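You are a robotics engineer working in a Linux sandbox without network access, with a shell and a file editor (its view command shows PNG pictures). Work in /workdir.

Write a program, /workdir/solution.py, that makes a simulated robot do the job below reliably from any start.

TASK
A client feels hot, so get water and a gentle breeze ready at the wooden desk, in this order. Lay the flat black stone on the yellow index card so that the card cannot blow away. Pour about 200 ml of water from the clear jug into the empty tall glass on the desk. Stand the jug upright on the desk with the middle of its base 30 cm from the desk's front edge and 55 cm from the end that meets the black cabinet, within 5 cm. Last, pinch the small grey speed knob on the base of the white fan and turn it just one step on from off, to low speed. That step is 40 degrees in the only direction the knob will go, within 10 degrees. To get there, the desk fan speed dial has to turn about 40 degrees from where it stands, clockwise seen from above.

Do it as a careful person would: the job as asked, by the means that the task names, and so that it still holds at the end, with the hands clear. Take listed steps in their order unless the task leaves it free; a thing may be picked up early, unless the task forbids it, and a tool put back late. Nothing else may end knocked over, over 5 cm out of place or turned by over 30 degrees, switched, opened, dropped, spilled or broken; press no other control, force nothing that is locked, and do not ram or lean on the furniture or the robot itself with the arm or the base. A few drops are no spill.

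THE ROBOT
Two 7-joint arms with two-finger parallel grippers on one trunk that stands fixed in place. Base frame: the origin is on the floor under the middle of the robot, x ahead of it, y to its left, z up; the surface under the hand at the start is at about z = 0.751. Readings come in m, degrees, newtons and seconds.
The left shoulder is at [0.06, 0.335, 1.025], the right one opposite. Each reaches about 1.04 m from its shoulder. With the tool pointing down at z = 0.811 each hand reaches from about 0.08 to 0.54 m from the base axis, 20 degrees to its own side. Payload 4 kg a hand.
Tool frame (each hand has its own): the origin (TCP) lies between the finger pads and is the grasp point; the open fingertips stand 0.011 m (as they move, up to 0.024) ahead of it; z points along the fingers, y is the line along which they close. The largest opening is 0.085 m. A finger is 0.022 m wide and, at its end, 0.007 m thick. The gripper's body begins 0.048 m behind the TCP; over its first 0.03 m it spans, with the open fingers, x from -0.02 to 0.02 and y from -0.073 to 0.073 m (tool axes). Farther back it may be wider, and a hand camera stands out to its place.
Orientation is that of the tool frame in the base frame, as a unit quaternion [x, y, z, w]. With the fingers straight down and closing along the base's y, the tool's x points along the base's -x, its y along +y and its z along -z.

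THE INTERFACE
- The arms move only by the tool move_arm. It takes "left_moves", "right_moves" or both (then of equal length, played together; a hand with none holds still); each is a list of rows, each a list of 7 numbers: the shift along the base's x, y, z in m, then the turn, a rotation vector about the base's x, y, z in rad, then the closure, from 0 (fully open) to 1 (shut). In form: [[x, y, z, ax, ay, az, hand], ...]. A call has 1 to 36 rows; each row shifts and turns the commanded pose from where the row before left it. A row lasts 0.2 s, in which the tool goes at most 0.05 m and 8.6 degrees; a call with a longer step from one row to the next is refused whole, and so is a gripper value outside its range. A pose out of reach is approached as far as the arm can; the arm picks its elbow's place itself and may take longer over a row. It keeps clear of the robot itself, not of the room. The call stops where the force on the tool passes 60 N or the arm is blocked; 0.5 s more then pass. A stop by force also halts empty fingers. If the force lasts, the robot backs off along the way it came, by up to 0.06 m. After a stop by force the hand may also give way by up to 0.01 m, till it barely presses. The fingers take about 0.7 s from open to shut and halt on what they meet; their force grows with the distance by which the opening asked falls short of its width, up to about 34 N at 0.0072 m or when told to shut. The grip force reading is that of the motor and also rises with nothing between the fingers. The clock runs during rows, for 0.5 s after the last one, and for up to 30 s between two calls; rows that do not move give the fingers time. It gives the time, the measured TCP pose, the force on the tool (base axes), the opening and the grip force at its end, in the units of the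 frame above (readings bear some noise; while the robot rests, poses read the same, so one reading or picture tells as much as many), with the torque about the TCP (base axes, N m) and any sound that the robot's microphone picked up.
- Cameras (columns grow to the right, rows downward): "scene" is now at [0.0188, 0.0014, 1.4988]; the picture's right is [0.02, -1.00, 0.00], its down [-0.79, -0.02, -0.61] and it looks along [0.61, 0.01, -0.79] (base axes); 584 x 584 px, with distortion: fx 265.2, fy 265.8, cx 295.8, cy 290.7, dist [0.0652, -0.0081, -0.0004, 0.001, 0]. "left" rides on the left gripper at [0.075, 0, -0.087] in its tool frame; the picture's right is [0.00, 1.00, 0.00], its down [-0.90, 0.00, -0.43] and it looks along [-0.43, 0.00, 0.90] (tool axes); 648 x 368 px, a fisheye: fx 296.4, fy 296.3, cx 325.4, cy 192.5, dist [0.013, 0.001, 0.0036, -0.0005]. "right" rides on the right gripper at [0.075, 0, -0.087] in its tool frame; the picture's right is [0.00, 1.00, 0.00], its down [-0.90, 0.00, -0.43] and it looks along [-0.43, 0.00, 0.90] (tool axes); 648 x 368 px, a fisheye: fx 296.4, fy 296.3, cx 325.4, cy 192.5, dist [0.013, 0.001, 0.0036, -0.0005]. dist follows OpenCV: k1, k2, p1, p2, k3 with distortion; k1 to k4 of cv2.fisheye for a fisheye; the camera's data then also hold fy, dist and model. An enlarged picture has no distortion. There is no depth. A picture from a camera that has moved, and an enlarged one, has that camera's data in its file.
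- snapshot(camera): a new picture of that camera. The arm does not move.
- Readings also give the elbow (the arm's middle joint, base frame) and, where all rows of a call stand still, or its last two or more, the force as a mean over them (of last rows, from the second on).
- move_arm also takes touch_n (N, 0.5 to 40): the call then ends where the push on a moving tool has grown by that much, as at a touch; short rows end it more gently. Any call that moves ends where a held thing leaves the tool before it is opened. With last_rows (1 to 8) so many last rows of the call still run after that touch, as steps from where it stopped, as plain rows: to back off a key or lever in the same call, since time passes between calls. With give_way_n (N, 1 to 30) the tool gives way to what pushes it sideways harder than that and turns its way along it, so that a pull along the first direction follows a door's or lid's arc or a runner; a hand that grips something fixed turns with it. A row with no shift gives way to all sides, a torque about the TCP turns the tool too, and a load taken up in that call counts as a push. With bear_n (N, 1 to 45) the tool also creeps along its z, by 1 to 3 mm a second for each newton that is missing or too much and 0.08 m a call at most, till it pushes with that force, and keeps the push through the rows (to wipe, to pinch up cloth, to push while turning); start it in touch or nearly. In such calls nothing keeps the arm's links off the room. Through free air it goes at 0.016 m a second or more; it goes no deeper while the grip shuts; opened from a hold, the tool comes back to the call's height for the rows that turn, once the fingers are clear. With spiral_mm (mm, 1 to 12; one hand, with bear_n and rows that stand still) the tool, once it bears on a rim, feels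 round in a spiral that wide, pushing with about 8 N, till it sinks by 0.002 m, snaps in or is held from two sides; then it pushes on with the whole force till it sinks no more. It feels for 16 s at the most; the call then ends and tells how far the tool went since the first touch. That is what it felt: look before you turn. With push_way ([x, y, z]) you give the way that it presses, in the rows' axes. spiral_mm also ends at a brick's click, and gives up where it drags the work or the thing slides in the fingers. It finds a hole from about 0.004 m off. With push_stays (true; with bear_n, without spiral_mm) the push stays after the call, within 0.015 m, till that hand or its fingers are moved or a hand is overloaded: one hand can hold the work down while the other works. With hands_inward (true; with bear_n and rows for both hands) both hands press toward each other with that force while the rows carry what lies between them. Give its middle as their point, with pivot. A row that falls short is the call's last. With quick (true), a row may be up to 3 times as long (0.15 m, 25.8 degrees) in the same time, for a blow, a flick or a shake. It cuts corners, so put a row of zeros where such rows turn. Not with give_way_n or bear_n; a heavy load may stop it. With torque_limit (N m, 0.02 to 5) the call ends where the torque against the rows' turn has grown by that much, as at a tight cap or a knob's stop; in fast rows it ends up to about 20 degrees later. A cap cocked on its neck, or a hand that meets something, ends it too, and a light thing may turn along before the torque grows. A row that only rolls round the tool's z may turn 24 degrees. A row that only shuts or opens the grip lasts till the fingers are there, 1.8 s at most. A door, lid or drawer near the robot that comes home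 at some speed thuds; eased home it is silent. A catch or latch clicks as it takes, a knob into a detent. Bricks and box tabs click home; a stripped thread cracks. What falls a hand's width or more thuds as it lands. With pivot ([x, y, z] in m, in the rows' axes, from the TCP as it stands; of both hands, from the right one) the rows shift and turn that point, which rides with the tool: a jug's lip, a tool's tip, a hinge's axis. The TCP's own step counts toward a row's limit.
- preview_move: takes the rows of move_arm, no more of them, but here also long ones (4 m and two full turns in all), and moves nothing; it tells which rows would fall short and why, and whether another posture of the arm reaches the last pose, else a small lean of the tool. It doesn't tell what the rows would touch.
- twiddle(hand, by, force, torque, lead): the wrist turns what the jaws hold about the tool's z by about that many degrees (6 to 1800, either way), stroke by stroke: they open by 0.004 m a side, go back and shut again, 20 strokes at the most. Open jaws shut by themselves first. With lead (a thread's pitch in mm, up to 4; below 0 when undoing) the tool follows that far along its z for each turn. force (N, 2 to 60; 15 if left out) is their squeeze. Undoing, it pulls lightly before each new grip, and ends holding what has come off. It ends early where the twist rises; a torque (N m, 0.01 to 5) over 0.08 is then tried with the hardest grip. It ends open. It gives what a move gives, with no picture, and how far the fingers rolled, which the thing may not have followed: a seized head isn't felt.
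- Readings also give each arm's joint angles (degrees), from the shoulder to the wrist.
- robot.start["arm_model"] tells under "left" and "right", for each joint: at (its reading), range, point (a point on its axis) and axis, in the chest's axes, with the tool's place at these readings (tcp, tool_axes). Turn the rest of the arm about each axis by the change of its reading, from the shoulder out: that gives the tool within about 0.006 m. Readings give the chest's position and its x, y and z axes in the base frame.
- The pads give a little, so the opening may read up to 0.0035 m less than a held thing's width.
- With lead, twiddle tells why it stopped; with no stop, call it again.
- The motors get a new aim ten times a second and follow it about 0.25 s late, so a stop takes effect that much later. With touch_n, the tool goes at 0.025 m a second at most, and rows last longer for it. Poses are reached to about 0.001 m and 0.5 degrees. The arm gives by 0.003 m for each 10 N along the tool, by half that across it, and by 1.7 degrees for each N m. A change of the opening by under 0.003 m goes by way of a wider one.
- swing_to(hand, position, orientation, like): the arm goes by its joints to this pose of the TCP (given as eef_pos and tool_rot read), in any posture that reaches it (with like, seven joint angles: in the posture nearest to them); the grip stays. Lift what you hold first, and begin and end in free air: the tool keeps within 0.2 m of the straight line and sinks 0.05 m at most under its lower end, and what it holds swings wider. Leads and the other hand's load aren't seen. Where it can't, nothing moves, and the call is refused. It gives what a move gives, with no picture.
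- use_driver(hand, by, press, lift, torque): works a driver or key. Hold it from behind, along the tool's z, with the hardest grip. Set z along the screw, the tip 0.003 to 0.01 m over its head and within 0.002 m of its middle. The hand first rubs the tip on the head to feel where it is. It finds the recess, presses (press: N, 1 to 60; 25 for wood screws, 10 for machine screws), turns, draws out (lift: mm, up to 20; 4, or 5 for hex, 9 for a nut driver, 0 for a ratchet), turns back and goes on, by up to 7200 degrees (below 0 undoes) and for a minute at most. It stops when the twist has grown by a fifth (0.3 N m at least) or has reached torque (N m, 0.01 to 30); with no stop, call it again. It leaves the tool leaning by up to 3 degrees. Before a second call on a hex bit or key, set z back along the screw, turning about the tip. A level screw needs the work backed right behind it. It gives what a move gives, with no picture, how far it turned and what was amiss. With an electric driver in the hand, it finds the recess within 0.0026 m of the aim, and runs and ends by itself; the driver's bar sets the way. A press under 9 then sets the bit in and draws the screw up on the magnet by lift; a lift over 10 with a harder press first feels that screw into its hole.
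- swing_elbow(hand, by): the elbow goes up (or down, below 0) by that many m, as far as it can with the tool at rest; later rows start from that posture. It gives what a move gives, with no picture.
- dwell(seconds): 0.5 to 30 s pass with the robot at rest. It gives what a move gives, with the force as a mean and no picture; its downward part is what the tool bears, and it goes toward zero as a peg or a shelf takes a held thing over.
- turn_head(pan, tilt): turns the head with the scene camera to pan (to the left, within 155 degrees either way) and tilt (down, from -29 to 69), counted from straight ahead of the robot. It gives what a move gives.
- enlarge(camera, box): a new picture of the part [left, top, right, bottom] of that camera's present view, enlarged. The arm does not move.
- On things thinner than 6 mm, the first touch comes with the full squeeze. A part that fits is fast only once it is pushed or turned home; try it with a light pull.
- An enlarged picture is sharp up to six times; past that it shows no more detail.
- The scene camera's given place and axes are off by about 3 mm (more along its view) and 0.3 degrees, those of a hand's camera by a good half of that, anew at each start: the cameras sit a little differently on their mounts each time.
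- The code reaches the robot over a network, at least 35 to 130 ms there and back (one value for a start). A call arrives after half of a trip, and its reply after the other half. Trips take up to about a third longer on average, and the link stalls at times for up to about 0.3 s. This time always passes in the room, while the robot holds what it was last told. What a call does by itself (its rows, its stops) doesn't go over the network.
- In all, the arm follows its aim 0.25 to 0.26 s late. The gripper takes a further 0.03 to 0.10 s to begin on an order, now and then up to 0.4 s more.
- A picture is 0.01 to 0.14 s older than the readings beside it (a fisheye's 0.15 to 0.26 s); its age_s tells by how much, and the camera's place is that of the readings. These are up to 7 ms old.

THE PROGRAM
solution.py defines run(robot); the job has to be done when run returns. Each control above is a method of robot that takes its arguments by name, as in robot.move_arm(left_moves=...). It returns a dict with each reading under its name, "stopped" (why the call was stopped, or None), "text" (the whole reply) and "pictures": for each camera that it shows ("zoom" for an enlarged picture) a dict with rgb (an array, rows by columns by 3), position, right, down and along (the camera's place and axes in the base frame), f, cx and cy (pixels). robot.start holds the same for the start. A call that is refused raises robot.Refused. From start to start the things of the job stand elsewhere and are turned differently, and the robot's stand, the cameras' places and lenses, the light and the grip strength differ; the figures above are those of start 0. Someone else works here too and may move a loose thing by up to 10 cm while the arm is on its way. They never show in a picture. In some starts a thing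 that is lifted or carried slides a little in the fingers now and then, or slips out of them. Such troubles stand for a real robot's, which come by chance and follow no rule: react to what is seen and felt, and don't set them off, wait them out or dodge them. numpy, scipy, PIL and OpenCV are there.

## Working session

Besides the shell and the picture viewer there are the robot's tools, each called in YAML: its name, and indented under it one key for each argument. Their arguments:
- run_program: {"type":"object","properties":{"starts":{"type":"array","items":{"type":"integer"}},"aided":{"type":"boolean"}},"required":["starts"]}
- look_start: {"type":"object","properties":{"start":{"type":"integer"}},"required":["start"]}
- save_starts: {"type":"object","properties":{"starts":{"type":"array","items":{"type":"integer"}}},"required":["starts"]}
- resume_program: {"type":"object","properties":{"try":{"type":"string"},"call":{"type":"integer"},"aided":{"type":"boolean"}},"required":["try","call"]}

Start 0 reads:
clock: 0.0
left_eef_pos: [0.409, 0.2101, 1.1202]
left_tool_rot: [0.0, 1.0, 0.0, 0.0]
left_ft_force: [1.2, 0.9, -0.8]
left_ft_torque: [0.0, 0.03, 0.01]
left_opening: 0.0853
left_gripper_force: 0.1
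left_joint angles: [-2.5, 8.9, -25.6, 84.1, 3.8, 87.8, 157.1]
left_elbow: [0.1192, 0.3413, 1.438]
right_eef_pos: [0.4259, -0.1735, 1.1463]
right_tool_rot: [0.0, 1.0, 0.001, 0.001]
right_ft_force: [-0.2, -0.3, -0.6]
right_ft_torque: [-0.03, 0.01, 0.03]
right_opening: 0.0853
right_gripper_force: 0.1
right_joint angles: [-5.3, 15.0, -39.1, 74.1, 9.4, 94.0, 147.8]
right_elbow: [0.164, -0.3469, 1.4325]
chest position: [-0.0002, -0.0, 1.025]
chest axes: [[1.0, -0.0002, 0.0], [0.0002, 1.0, 0.0], [0.0, 0.0, 1.0]]
head pan, tilt: [1.1, 52.4]
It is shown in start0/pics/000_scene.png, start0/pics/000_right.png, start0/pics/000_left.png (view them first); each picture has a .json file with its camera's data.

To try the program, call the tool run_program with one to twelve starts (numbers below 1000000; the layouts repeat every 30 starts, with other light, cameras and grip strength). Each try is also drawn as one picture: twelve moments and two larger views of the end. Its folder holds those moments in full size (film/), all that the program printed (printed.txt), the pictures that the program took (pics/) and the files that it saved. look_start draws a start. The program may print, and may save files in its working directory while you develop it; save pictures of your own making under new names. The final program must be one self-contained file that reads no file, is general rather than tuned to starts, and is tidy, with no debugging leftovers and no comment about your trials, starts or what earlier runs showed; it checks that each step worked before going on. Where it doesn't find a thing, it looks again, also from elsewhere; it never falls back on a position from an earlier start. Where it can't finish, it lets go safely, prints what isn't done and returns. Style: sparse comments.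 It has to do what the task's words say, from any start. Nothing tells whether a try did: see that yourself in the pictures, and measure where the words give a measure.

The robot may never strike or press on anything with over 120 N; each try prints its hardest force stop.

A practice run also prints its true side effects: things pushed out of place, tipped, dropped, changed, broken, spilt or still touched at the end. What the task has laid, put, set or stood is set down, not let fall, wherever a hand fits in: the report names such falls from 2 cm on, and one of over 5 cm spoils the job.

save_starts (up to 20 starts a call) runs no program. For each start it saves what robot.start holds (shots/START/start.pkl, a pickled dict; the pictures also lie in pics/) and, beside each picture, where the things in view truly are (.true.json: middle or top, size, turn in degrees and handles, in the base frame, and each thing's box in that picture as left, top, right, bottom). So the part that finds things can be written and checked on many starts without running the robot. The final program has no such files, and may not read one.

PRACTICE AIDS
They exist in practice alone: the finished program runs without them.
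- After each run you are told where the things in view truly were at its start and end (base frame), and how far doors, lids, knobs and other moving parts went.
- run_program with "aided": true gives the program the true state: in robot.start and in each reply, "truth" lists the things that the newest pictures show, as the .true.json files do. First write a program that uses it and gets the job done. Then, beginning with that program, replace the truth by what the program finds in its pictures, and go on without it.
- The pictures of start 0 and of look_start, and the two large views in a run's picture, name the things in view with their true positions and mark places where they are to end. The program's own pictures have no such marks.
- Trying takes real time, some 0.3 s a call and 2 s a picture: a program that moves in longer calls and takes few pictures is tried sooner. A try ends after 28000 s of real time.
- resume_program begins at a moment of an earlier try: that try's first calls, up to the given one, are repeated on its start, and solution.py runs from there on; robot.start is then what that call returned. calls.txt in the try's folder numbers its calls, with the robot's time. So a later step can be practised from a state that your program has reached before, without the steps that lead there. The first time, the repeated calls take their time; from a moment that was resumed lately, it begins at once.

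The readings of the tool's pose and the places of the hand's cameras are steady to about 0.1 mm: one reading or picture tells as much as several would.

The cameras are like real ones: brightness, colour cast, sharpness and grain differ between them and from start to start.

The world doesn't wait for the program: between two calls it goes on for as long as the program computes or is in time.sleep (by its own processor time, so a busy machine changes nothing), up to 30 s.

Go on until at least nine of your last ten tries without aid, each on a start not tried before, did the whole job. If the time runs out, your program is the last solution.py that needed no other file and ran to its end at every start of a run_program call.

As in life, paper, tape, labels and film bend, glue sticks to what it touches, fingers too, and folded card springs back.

```bash
cd /workdir; ls -laR . | head -50; cat start0/pics/*.json; nproc; free -g; python3 -c "import cv2, scipy, numpy; print(cv2.__version__, scipy.__version__, numpy.__version__)"; pip list 2>/dev/null
```

```text
.:
total 16
drwxr-xr-x  4 agent agent 4096 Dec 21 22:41 .
drwxr-xr-x 22 root  root  4096 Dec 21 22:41 ..
drwxr-xr-x  2 agent agent 4096 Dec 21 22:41 pics
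drwxr-xr-x  3 agent agent 4096 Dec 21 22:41 start0

./pics:
total 8
drwxr-xr-x 2 agent agent 4096 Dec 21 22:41 .
drwxr-xr-x 4 agent agent 4096 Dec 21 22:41 ..

./start0:
total 12
drwxr-xr-x 3 agent agent 4096 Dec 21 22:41 .
drwxr-xr-x 4 agent agent 4096 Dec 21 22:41 ..
drwxr-xr-x 2 agent agent 4096 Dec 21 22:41 pics

./start0/pics:
total 1096
drwxr-xr-x 2 agent agent   4096 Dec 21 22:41 .
drwxr-xr-x 3 agent agent   4096 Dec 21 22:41 ..
-rw-r--r-- 1 agent agent    268 Jan  1  1970 000_left.json
-rw-r--r-- 1 agent agent 314603 Jan  1  1970 000_left.png
-rw-r--r-- 1 agent agent    267 Jan  1  1970 000_right.json
-rw-r--r-- 1 agent agent 349589 Jan  1  1970 000_right.png
-rw-r--r-- 1 agent agent    275 Jan  1  1970 000_scene.json
-rw-r--r-- 1 agent agent 432031 Jan  1  1970 000_scene.png
{"position": [0.3335, 0.2096, 1.2076], "right": [0.0004, 1.0, -0.0015], "down": [0.9023, 0.0003, 0.431], "along": [0.431, -0.0015, -0.9023], "f": 296.4, "cx": 325.4, "cy": 192.5, "fy": 296.3, "dist": [0.013, 0.001, 0.0036, -0.0005], "model": "fisheye", "age_s": 0.246}{"position": [0.3507, -0.1743, 1.2328], "right": [0.0002, 1.0, -0.0003], "down": [0.902, -0.0, 0.4319], "along": [0.4319, -0.0003, -0.902], "f": 296.4, "cx": 325.4, "cy": 192.5, "fy": 296.3, "dist": [0.013, 0.001, 0.0036, -0.0005], "model": "fisheye", "age_s": 0.224}{"position": [0.0188, 0.0014, 1.4988], "right": [0.0192, -0.9998, 0.0], "down": [-0.7919, -0.0152, -0.6105], "along": [0.6104, 0.0117, -0.792], "f": 265.2, "cx": 295.8, "cy": 290.7, "fy": 265.8, "dist": [0.0652, -0.0081, -0.0004, 0.001, 0], "model": "radial", "age_s": 0.053}2
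               total        used        free      shared  buff/cache   available
Mem:               3           0           3           0           0           3
Swap:              0           0           0
4.12.0 1.16.1 2.3.5
```

View /workdir/start0/pics/000_scene.png

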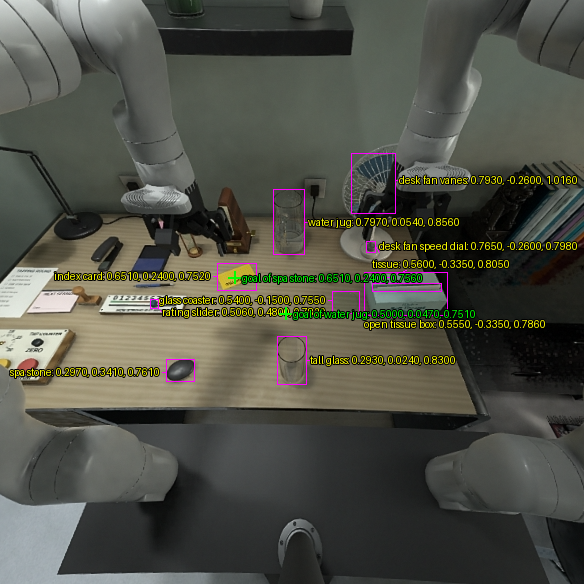

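View /workdir/start0/pics/000_right.png

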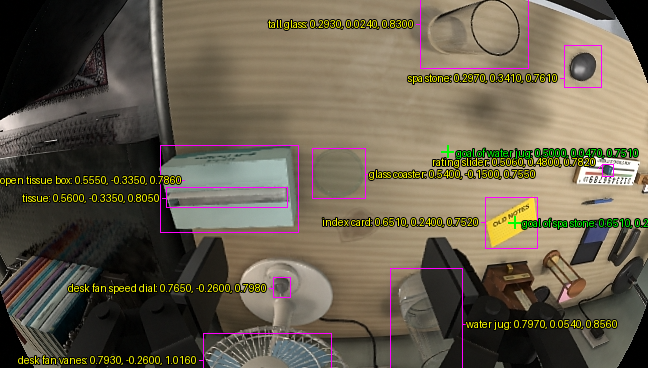

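View /workdir/start0/pics/000_left.png

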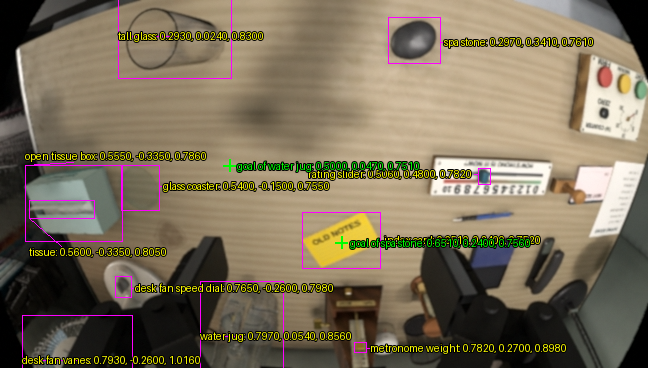

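save_starts:
  starts: [0,1,2,3,4,5,6,7,8,9,10,11,12,13,14,15,16,17,18,19]

```text
shots/0: start.pkl, pics/000_scene.true.json, pics/000_right.true.json, pics/000_left.true.json
shots/1: start.pkl, pics/000_scene.true.json, pics/000_right.true.json, pics/000_left.true.json
shots/2: start.pkl, pics/000_scene.true.json, pics/000_right.true.json, pics/000_left.true.json
shots/3: start.pkl, pics/000_scene.true.json, pics/000_right.true.json, pics/000_left.true.json
shots/4: start.pkl, pics/000_scene.true.json, pics/000_right.true.json, pics/000_left.true.json
shots/5: start.pkl, pics/000_scene.true.json, pics/000_right.true.json, pics/000_left.true.json
shots/6: start.pkl, pics/000_scene.true.json, pics/000_right.true.json, pics/000_left.true.json
shots/7: start.pkl, pics/000_scene.true.json, pics/000_right.true.json, pics/000_left.true.json
shots/8: start.pkl, pics/000_scene.true.json, pics/000_right.true.json, pics/000_left.true.json
shots/9: start.pkl, pics/000_scene.true.json, pics/000_right.true.json, pics/000_left.true.json
shots/10: start.pkl, pics/000_scene.true.json, pics/000_right.true.json, pics/000_left.true.json
shots/11: start.pkl, pics/000_scene.true.json, pics/000_right.true.json, pics/000_left.true.json
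shots/12: start.pkl, pics/000_scene.true.json, pics/000_right.true.json, pics/000_left.true.json
shots/13: start.pkl, pics/000_scene.true.json, pics/000_right.true.json, pics/000_left.true.json
shots/14: start.pkl, pics/000_scene.true.json, pics/000_right.true.json, pics/000_left.true.json
shots/15: start.pkl, pics/000_scene.true.json, pics/000_right.true.json, pics/000_left.true.json
shots/16: start.pkl, pics/000_scene.true.json, pics/000_right.true.json, pics/000_left.true.json
shots/17: start.pkl, pics/000_scene.true.json, pics/000_right.true.json, pics/000_left.true.json
shots/18: start.pkl, pics/000_scene.true.json, pics/000_right.true.json, pics/000_left.true.json
shots/19: start.pkl, pics/000_scene.true.json, pics/000_right.true.json, pics/000_left.true.json
```

```bash
cd /workdir; ls shots/0 shots/0/pics; cat shots/0/pics/000_scene.true.json; echo; python3 -c "
import pickle
s=pickle.load(open('shots/0/start.pkl','rb'))
for k,v in s.items():
    if k=='pictures':
        for c,p in v.items(): print(c,{a:(b if a!='rgb' else b.shape) for a,b in p.items()})
    else: print(k,repr(v))
"
```

```text
shots/0:
pics
start.pkl

shots/0/pics:
000_left.json
000_left.png
000_left.true.json
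000_right.json
000_right.png
000_right.true.json
000_scene.json
000_scene.png
000_scene.true.json
{"time_s": 0.0, "things": [{"name": "spa stone", "centre": [0.297, 0.341, 0.761], "size": [0.074, 0.056, 0.02], "yaw": -54.0, "tilt": 0, "foot_top_z": [0.751, 0.771], "box": [166, 359, 194, 381]}, {"name": "index card", "centre": [0.651, 0.24, 0.752], "size": [0.127, 0.076, 0.002], "yaw": 118.0, "tilt": 0, "foot_top_z": [0.75, 0.754], "box": [217, 263, 256, 290]}, {"name": "water jug", "centre": [0.797, 0.054, 0.856], "size": [0.175, 0.119, 0.21], "yaw": 171.0, "tilt": 0, "foot_top_z": [0.751, 0.961], "handles": [[0.718, 0.067, 0.885]], "box": [273, 189, 304, 254]}, {"name": "tall glass", "centre": [0.293, 0.024, 0.83], "size": [0.069, 0.068, 0.158], "yaw": 56.0, "tilt": 0, "foot_top_z": [0.751, 0.909], "box": [277, 336, 306, 384]}, {"name": "desk", "top": [0.72, 0.297, 0.751], "size": [1.44, 0.5], "yaw": -90.0}, {"name": "desk fan speed dial", "centre": [0.765, -0.26, 0.798], "handles": [[0.765, -0.26, 0.797]], "moves": "turns", "axis": [0.0, 0.0, -1.0], "pivot": [0.765, -0.26, 0.787], "now": 0.0, "shut_open": [0.0, 120.0], "box": [366, 241, 375, 252]}, {"name": "desk fan vanes", "centre": [0.793, -0.26, 1.016], "moves": "turns", "axis": [1.0, 0.0, 0.0], "pivot": [0.82, -0.26, 1.016], "now": 0.0, "shut_open": [0.0, 180.0], "box": [351, 153, 395, 213]}, {"name": "tissue", "centre": [0.56, -0.335, 0.805], "corners": [[0.614, -0.43, 0.8], [0.603, -0.234, 0.8], [0.504, -0.24, 0.8], [0.514, -0.435, 0.8]], "top_z": 0.84, "box": [372, 283, 441, 291]}, {"name": "glass coaster", "centre": [0.54, -0.15, 0.755], "size": [0.091, 0.091, 0.009], "yaw": -90.0, "tilt": 0, "foot_top_z": [0.751, 0.76], "box": [332, 291, 359, 313]}, {"name": "open tissue box", "centre": [0.555, -0.335, 0.786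], "size": [0.216, 0.117, 0.07], "yaw": -87.0, "tilt": 0, "foot_top_z": [0.751, 0.821], "box": [364, 272, 447, 315]}, {"name": "metronome weight", "centre": [0.782, 0.27, 0.898], "handles": [[0.78, 0.27, 0.897]], "moves": "slides", "axis": [0.0, 0.0, 1.0], "now": -0.0, "shut_open": [-0.03, 0.028]}, {"name": "rating slider", "centre": [0.506, 0.48, 0.782], "handles": [[0.506, 0.48, 0.784]], "moves": "slides", "axis": [0.0, -1.0, 0.0], "now": 0.14, "shut_open": [0.0, 0.2], "box": [150, 299, 158, 308]}]}
stopped None
text 'clock: 0.0\nleft_eef_pos: [0.409, 0.2101, 1.1202]\nleft_tool_rot: [0.0, 1.0, 0.0, 0.0]\nleft_ft_force: [1.2, 0.9, -0.8]\nleft_ft_torque: [0.0, 0.03, 0.01]\nleft_opening: 0.0853\nleft_gripper_force: 0.1\nleft_joint angles: [-2.5, 8.9, -25.6, 84.1, 3.8, 87.8, 157.1]\nleft_elbow: [0.1192, 0.3413, 1.438]\nright_eef_pos: [0.4259, -0.1735, 1.1463]\nright_tool_rot: [0.0, 1.0, 0.001, 0.001]\nright_ft_force: [-0.2, -0.3, -0.6]\nright_ft_torque: [-0.03, 0.01, 0.03]\nright_opening: 0.0853\nright_gripper_force: 0.1\nright_joint angles: [-5.3, 15.0, -39.1, 74.1, 9.4, 94.0, 147.8]\nright_elbow: [0.164, -0.3469, 1.4325]\nchest position: [-0.0002, -0.0, 1.025]\nchest axes: [[1.0, -0.0002, 0.0], [0.0002, 1.0, 0.0], [0.0, 0.0, 1.0]]\nhead pan, tilt: [1.1, 52.4]'
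clock 0.0
left_eef_pos [0.409, 0.2101, 1.1202]
left_tool_rot [0.0, 1.0, 0.0, 0.0]
left_ft_force [1.2, 0.9, -0.8]
left_ft_torque [0.0, 0.03, 0.01]
left_opening 0.0853
left_gripper_force 0.1
left_joint angles [-2.5, 8.9, -25.6, 84.1, 3.8, 87.8, 157.1]
left_elbow [0.1192, 0.3413, 1.438]
right_eef_pos [0.4259, -0.1735, 1.1463]
right_tool_rot [0.0, 1.0, 0.001, 0.001]
right_ft_force [-0.2, -0.3, -0.6]
right_ft_torque [-0.03, 0.01, 0.03]
right_opening 0.0853
right_gripper_force 0.1
right_joint angles [-5.3, 15.0, -39.1, 74.1, 9.4, 94.0, 147.8]
right_elbow [0.164, -0.3469, 1.4325]
chest position [-0.0002, -0.0, 1.025]
chest axes [[1.0, -0.0002, 0.0], [0.0002, 1.0, 0.0], [0.0, 0.0, 1.0]]
head pan, tilt [1.1, 52.4]
scene {'position': array([1.8800e-02, 1.4000e-03, 1.4988e+00]), 'right': array([ 0.0192, -0.9998,  0.    ]), 'down': array([-0.7919, -0.0152, -0.6105]), 'along': array([ 0.6104,  0.0117, -0.792 ]), 'f': 265.2, 'cx': 295.8, 'cy': 290.7, 'fy': 265.8, 'dist': array([ 0.0652, -0.0081, -0.0004,  0.001 ,  0.    ]), 'model': 'radial', 'age_s': 0.053, 'rgb': (584, 584, 3)}
right {'position': array([ 0.3507, -0.1743,  1.2328]), 'right': array([ 2.e-04,  1.e+00, -3.e-04]), 'down': array([ 0.902 , -0.    ,  0.4319]), 'along': array([ 4.319e-01, -3.000e-04, -9.020e-01]), 'f': 296.4, 'cx': 325.4, 'cy': 192.5, 'fy': 296.3, 'dist': array([ 0.013 ,  0.001 ,  0.0036, -0.0005]), 'model': 'fisheye', 'age_s': 0.224, 'rgb': (368, 648, 3)}
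left {'position': array([0.3335, 0.2096, 1.2076]), 'right': array([ 4.0e-04,  1.0e+00, -1.5e-03]), 'down': array([9.023e-01, 3.000e-04, 4.310e-01]), 'along': array([ 0.431 , -0.0015, -0.9023]), 'f': 296.4, 'cx': 325.4, 'cy': 192.5, 'fy': 296.3, 'dist': array([ 0.013 ,  0.001 ,  0.0036, -0.0005]), 'model': 'fisheye', 'age_s': 0.246, 'rgb': (368, 648, 3)}
arm_model {'left': {'at': [-2.53, 8.93, -25.59, 84.1, 3.84, 87.84, 157.08], 'range': [[-175.0, 175.0], [-126.0, 126.0], [-175.0, 175.0], [2.0, 145.0], [-175.0, 175.0], [-117.0, 117.0], [-175.0, 175.0]], 'point': [[0.06, 0.33, -0.1284], [0.0598, 0.3354, 0.0], [0.0921, 0.3432, 0.2078], [0.1223, 0.3388, 0.4161], [0.3116, 0.2517, 0.4087], [0.409, 0.2103, 0.4047], [0.409, 0.2102, 0.2372]], 'axis': [[0.0, 0.0, -1.0], [-0.0441, 0.999, 0.0], [0.1551, 0.0068, 0.9879], [0.3864, 0.9199, -0.067], [0.9203, -0.3893, -0.0377], [0.3896, 0.921, 0.0], [-0.0001, 0.0, -1.0]], 'slides': [False, False, False, False, False, False, False], 'tcp': [0.409, 0.2102, 0.0952], 'tool_axes': [[-1.0, 0.0002, 0.0001], [0.0002, 1.0, 0.0], [-0.0001, 0.0, -1.0]]}, 'right': {'at': [-5.27, 14.97, -39.08, 74.14, 9.37, 93.99, 147.8], 'range': [[-175.0, 175.0], [-126.0, 126.0], [-175.0, 175.0], [2.0, 145.0], [-175.0, 175.0], [-117.0, 117.0], [-175.0, 175.0]], 'point': [[0.06, -0.33, -0.1284], [0.0595, -0.3354, 0.0], [0.113, -0.3467, 0.2032], [0.1637, -0.3464, 0.4075], [0.3363, -0.2304, 0.4234], [0.4256, -0.174, 0.4309], [0.4257, -0.1736, 0.2635]], 'axis': [[0.0, 0.0, 1.0], [0.0918, 0.9958, 0.0], [-0.2572, 0.0237, -0.9661], [-0.5352, 0.8289, 0.1628], [-0.8443, -0.5312, -0.0711], [-0.5326, 0.8464, 0.0004], [-0.001, -0.0011, 1.0]], 'slides': [False, False, False, False, False, False, False], 'tcp': [0.4258, -0.1735, 0.1214], 'tool_axes': [[-1.0, 0.0003, -0.001], [0.0003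, 1.0, 0.0011], [0.001, 0.0011, -1.0]]}}
```

```bash
cd /workdir; mkdir -p dev; cat > dev/mont.py <<'E'
import cv2,numpy as np,sys
def mont(ims,cols):
    h=max(i.shape[0] for i in ims);w=max(i.shape[1] for i in ims)
    rows=(len(ims)+cols-1)//cols
    o=np.zeros((rows*h,cols*w,3),np.uint8)
    for k,i in enumerate(ims):
        if i.ndim==2: i=cv2.cvtColor(i,cv2.COLOR_GRAY2BGR)
        o[k//cols*h:k//cols*h+i.shape[0],k%cols*w:k%cols*w+i.shape[1]]=i
    return o
if __name__=='__main__':
    for b in range(2):
        ims=[]
        for s in range(b*10,b*10+10):
            i=cv2.imread(f'shots/{s}/pics/000_scene.png')[120:470].copy()
            cv2.putText(i,str(s),(5,20),0,0.7,(0,0,255),2);ims.append(i)
        cv2.imwrite(f'dev/m{b}.png',mont(ims,3))
E
python3 dev/mont.py
```

```text
(no output)
```

View /workdir/dev/m0.png

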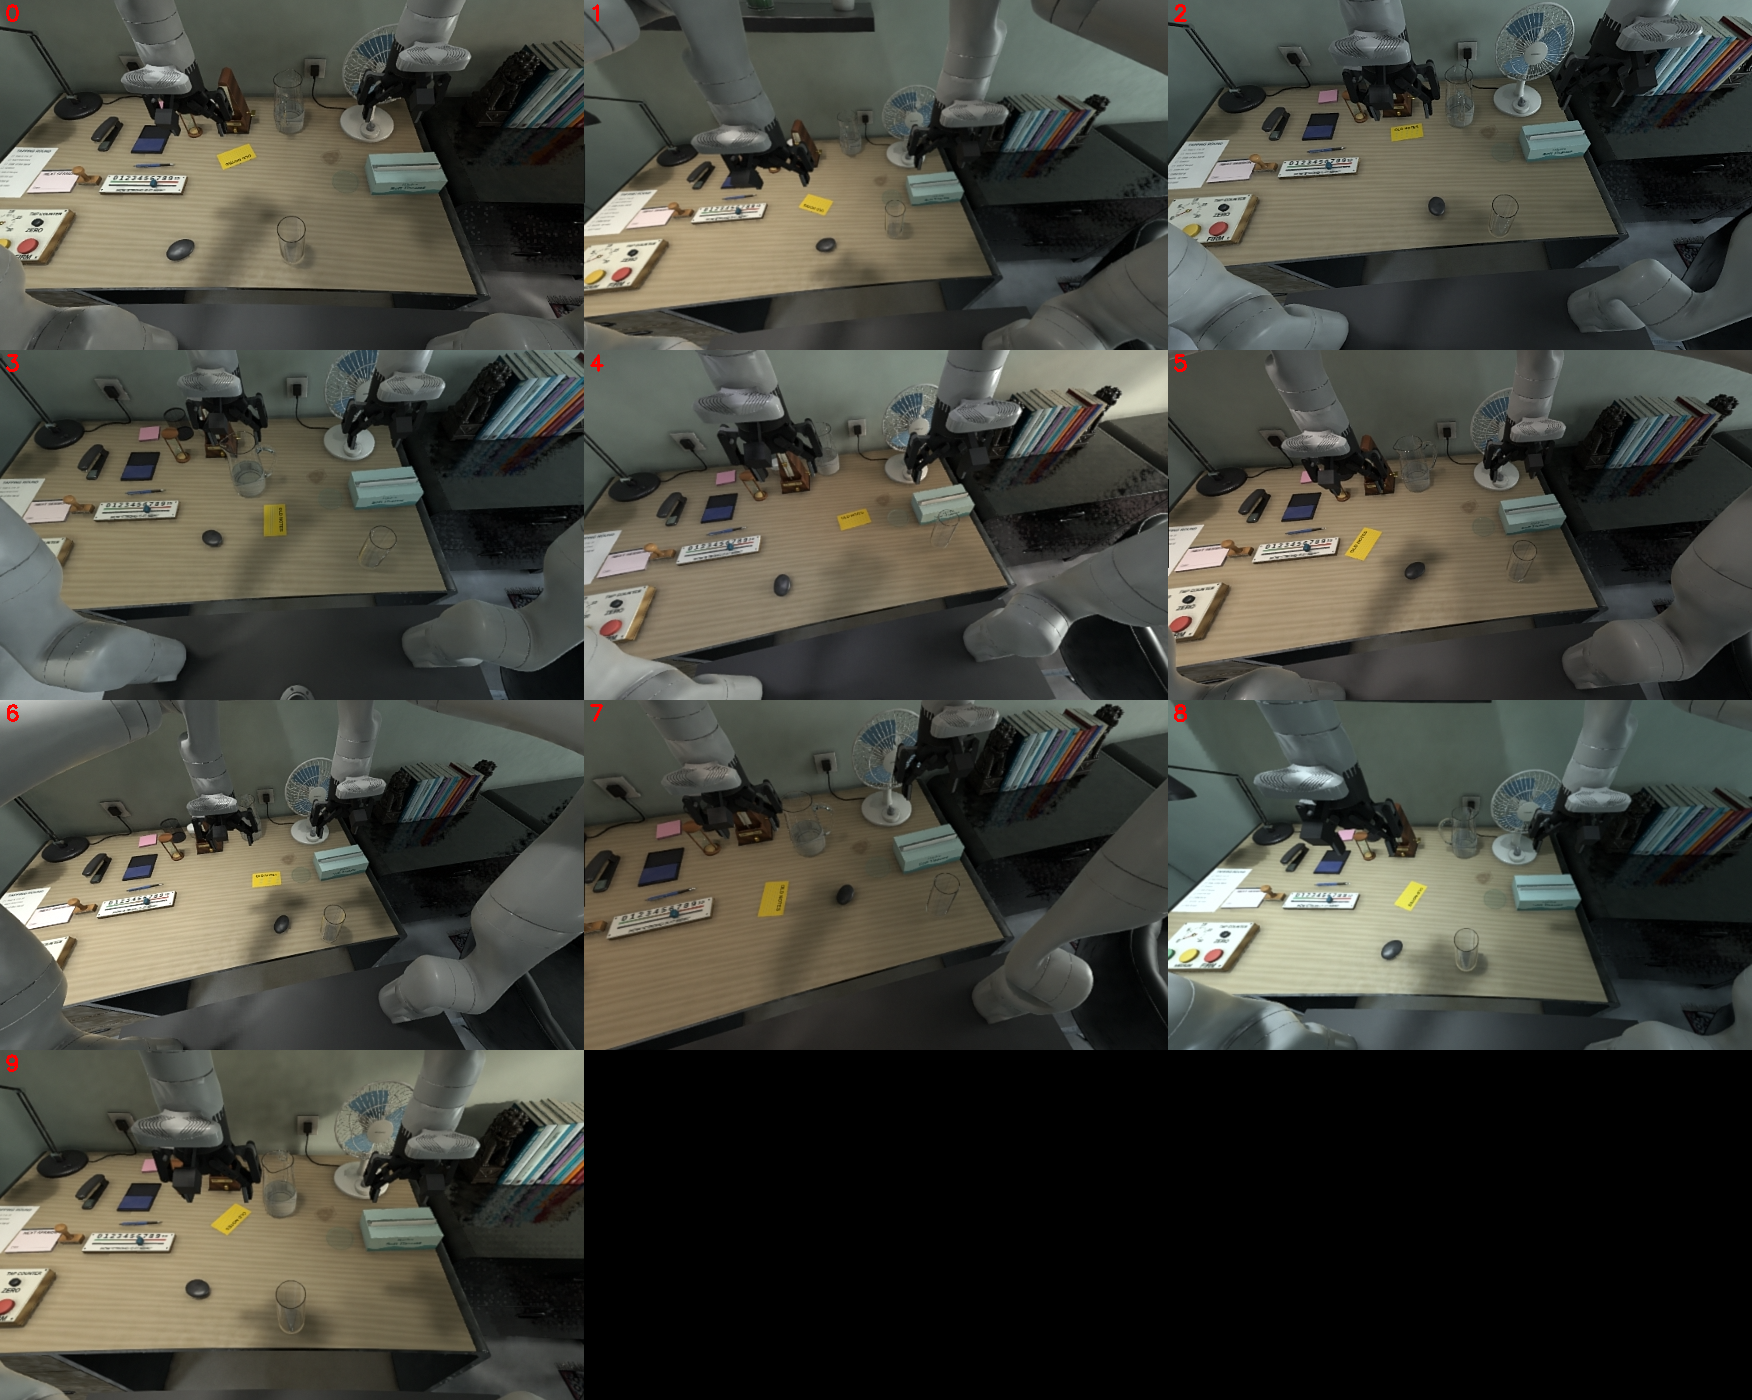

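View /workdir/dev/m1.png

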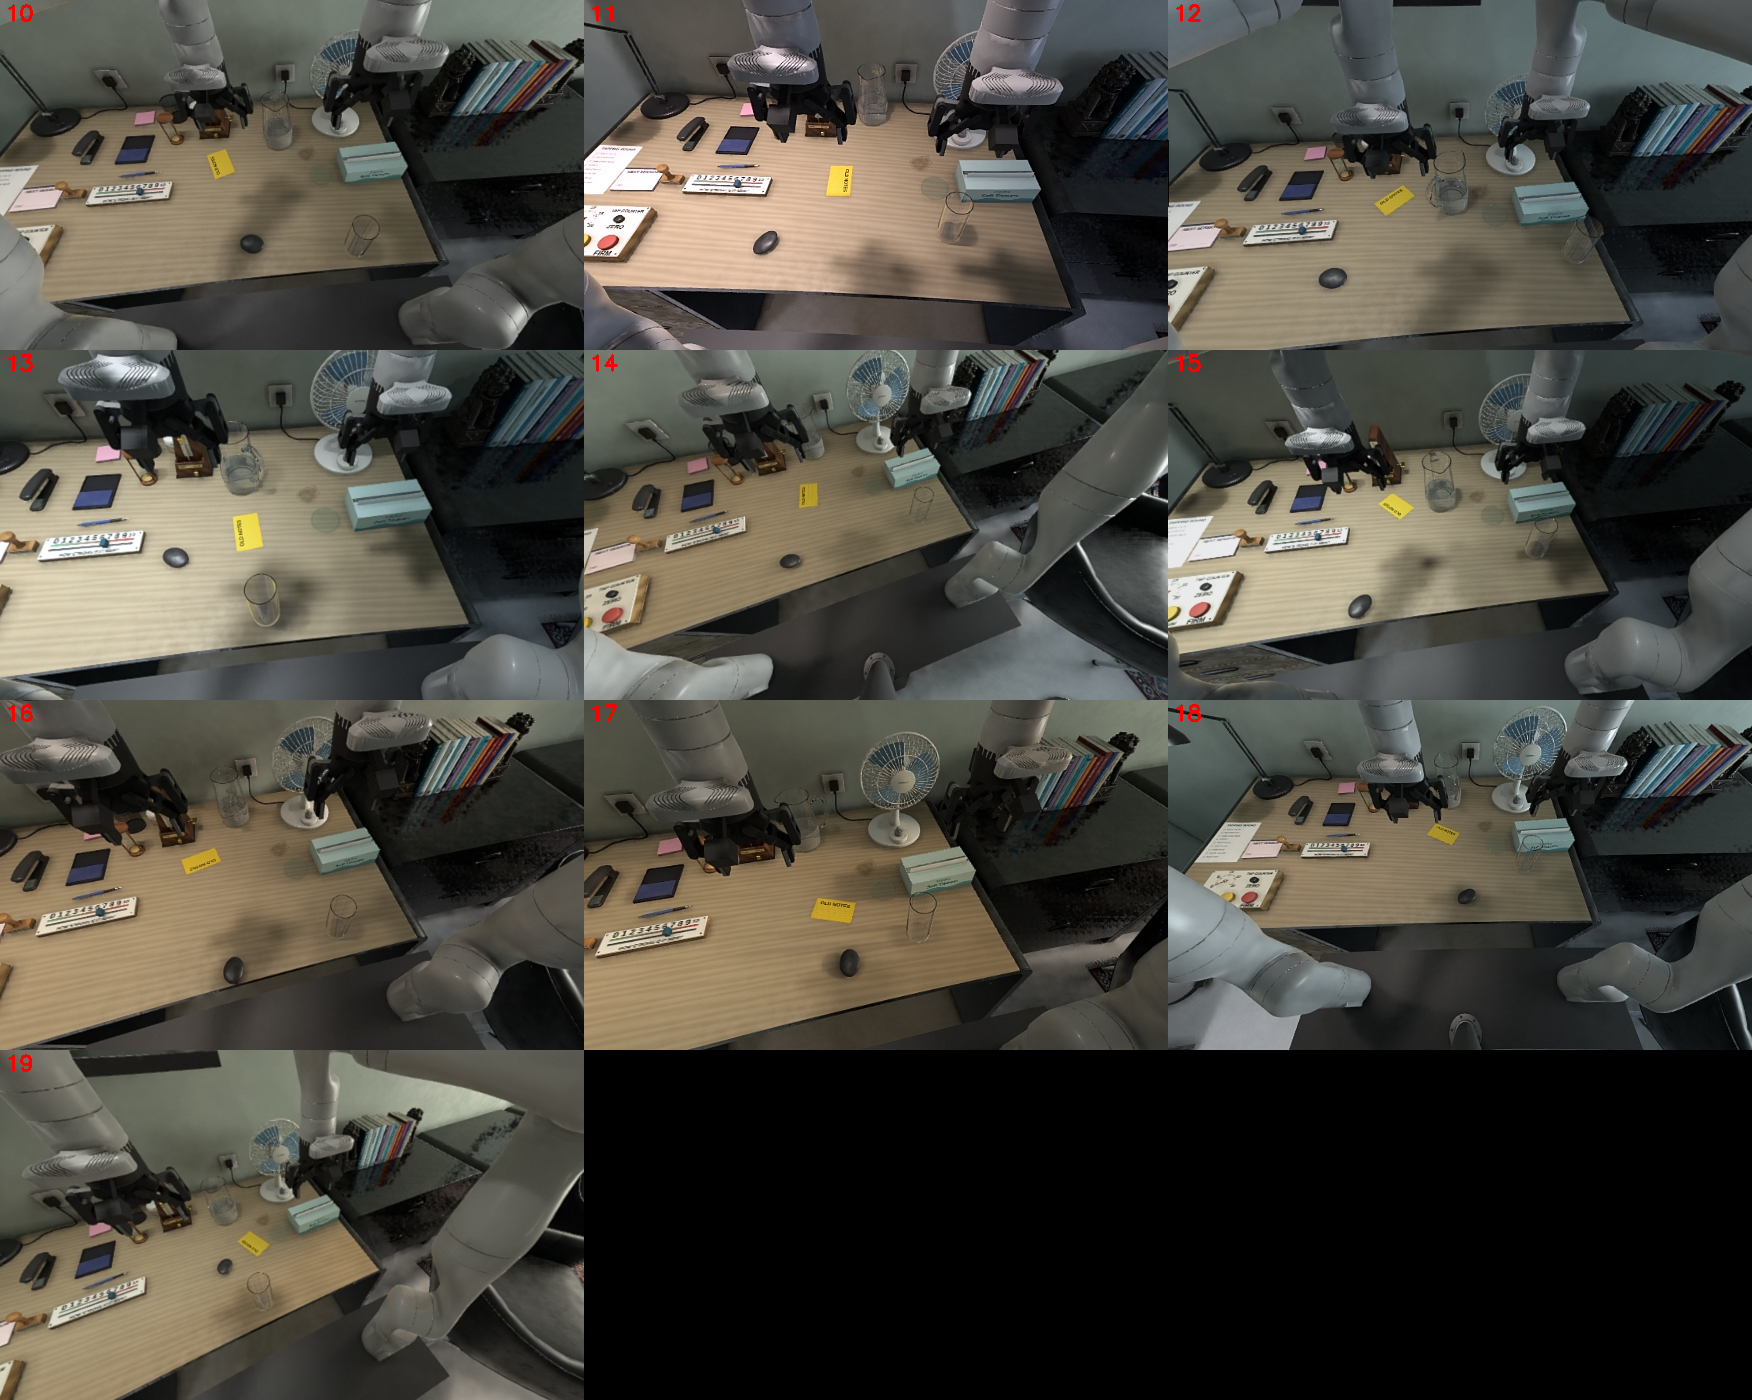

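```bash
cd /workdir; cat > dev/truth.py <<'E'
import json,sys
def truth(s):
    d={}
    for c in ('scene','left','right'):
        for t in json.load(open(f'/workdir/shots/{s}/pics/000_{c}.true.json'))['things']: d.setdefault(t['name'],t)
    return d
if __name__=='__main__':
    import collections
    names=collections.Counter()
    for s in range(20):
        d=truth(s)
        names.update(d.keys())
        o=f'{s:2d} '
        for n in ['spa stone','index card','water jug','tall glass','desk fan speed dial','desk fan vanes','desk']:
            t=d.get(n)
            if t is None: o+=' none';continue
            c=t.get('centre',t.get('top'))
            o+=f" | {c[0]:.3f} {c[1]:.3f} "+(f"{t['yaw']:.0f}" if 'yaw' in t else f'{c[2]}')
        print(o)
    print(names)
    for s in range(20):
        d=truth(s)
        print(s,[d[n]['size'] for n in ['spa stone','index card','water jug','tall glass']],d['desk']['top'][2],d['desk']['size'],d['desk fan vanes']['axis'],d['water jug']['handles'])
E
python3 dev/truth.py
```

```text
 0  | 0.297 0.341 -54 | 0.651 0.240 118 | 0.797 0.054 171 | 0.293 0.024 56 | 0.765 -0.260 0.798 | 0.793 -0.260 1.016 | 0.720 0.297 -90
 1  | 0.393 0.172 93 | 0.585 0.235 66 | 0.928 0.091 172 | 0.432 -0.087 -45 | 0.815 -0.210 0.798 none | 0.770 0.347 -90
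 2  | 0.380 0.057 10 | 0.726 0.174 -83 | 0.764 -0.047 -179 | 0.293 -0.137 -34 | 0.815 -0.310 0.798 none | 0.770 0.247 -90
 3  | 0.399 0.259 55 | 0.463 0.053 -179 | 0.617 0.120 -87 | 0.301 -0.241 -180 | 0.765 -0.260 0.798 | 0.793 -0.260 1.016 | 0.720 0.297 -90
 4  | 0.337 0.251 -172 | 0.570 -0.018 -82 | 0.928 0.061 -19 | 0.401 -0.326 -117 | 0.765 -0.310 0.798 none | 0.720 0.247 -90
 5  | 0.384 0.115 -50 | 0.521 0.303 -24 | 0.827 0.084 -66 | 0.336 -0.225 101 | 0.765 -0.260 0.798 | 0.793 -0.260 1.016 | 0.720 0.297 -90
 6  | 0.366 -0.026 146 | 0.598 0.009 -95 | 0.944 0.062 8 | 0.298 -0.194 -74 | 0.815 -0.260 0.798 none | 0.770 0.297 -90
 7  | 0.456 -0.017 151 | 0.506 0.210 169 | 0.703 0.048 -95 | 0.333 -0.290 179 | 0.765 -0.260 0.798 | 0.793 -0.260 1.016 | 0.720 0.297 -90
 8  | 0.329 0.258 -39 | 0.553 0.237 158 | 0.815 0.054 102 | 0.299 0.009 78 | 0.765 -0.210 0.798 | 0.793 -0.210 1.016 | 0.720 0.347 -90
 9  | 0.407 0.276 65 | 0.677 0.222 146 | 0.758 0.047 -14 | 0.315 0.007 98 | 0.815 -0.260 0.798 | 0.843 -0.260 1.016 | 0.770 0.297 -90
10  | 0.295 0.103 -106 | 0.629 0.232 21 | 0.756 0.001 0 | 0.258 -0.212 161 | 0.765 -0.260 0.798 none | 0.720 0.297 -90
11  | 0.373 0.341 147 | 0.609 0.166 -178 | 0.968 0.071 -15 | 0.431 -0.177 12 | 0.815 -0.260 0.798 none | 0.770 0.297 -90
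12  | 0.355 0.350 -94 | 0.633 0.212 -48 | 0.587 0.017 138 | 0.384 -0.369 74 | 0.765 -0.260 0.798 | 0.793 -0.260 1.016 | 0.720 0.297 -90
13  | 0.452 0.289 -117 | 0.524 0.091 7 | 0.708 0.089 -132 | 0.271 0.044 -132 | 0.765 -0.260 0.798 | 0.793 -0.260 1.016 | 0.720 0.297 -90
14  | 0.354 0.199 71 | 0.637 0.088 -10 | 0.890 0.042 105 | 0.374 -0.317 -132 | 0.815 -0.310 0.798 none | 0.770 0.247 -90
15  | 0.301 0.266 -32 | 0.692 0.176 44 | 0.714 -0.002 9 | 0.418 -0.314 -28 | 0.815 -0.310 0.798 none | 0.770 0.247 -90
16  | 0.238 0.107 -5 | 0.664 0.188 105 | 0.839 0.033 -172 | 0.283 -0.215 -94 | 0.765 -0.260 0.798 none | 0.720 0.297 -90
17  | 0.361 -0.004 177 | 0.545 0.022 -111 | 0.887 0.069 -79 | 0.411 -0.213 -83 | 0.815 -0.260 0.798 none | 0.770 0.297 -90
18  | 0.344 -0.015 125 | 0.656 0.082 -119 | 0.844 0.048 -154 | 0.474 -0.244 -173 | 0.815 -0.260 0.798 none | 0.770 0.297 -90
19  | 0.519 0.062 -24 | 0.586 -0.075 28 | 0.819 -0.004 -14 | 0.319 -0.039 93 | 0.815 -0.310 0.798 none | 0.770 0.247 -90
Counter({'spa stone': 20, 'index card': 20, 'water jug': 20, 'tall glass': 20, 'desk': 20, 'desk fan speed dial': 20, 'tissue': 14, 'glass coaster': 13, 'open tissue box': 12, 'desk fan vanes': 8, 'metronome weight': 5, 'rating slider': 2})
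0 [[0.074, 0.056, 0.02], [0.127, 0.076, 0.002], [0.175, 0.119, 0.21], [0.069, 0.068, 0.158]] 0.751 [1.44, 0.5] [1.0, 0.0, 0.0] [[0.718, 0.067, 0.885]]Traceback (most recent call last):
  File "/workdir/dev/truth.py", line 23, in <module>
    print(s,[d[n]['size'] for n in ['spa stone','index card','water jug','tall glass']],d['desk']['top'][2],d['desk']['size'],d['desk fan vanes']['axis'],d['water jug']['handles'])
                                                                                                                              ~^^^^^^^^^^^^^^^^^^
KeyError: 'desk fan vanes'
```

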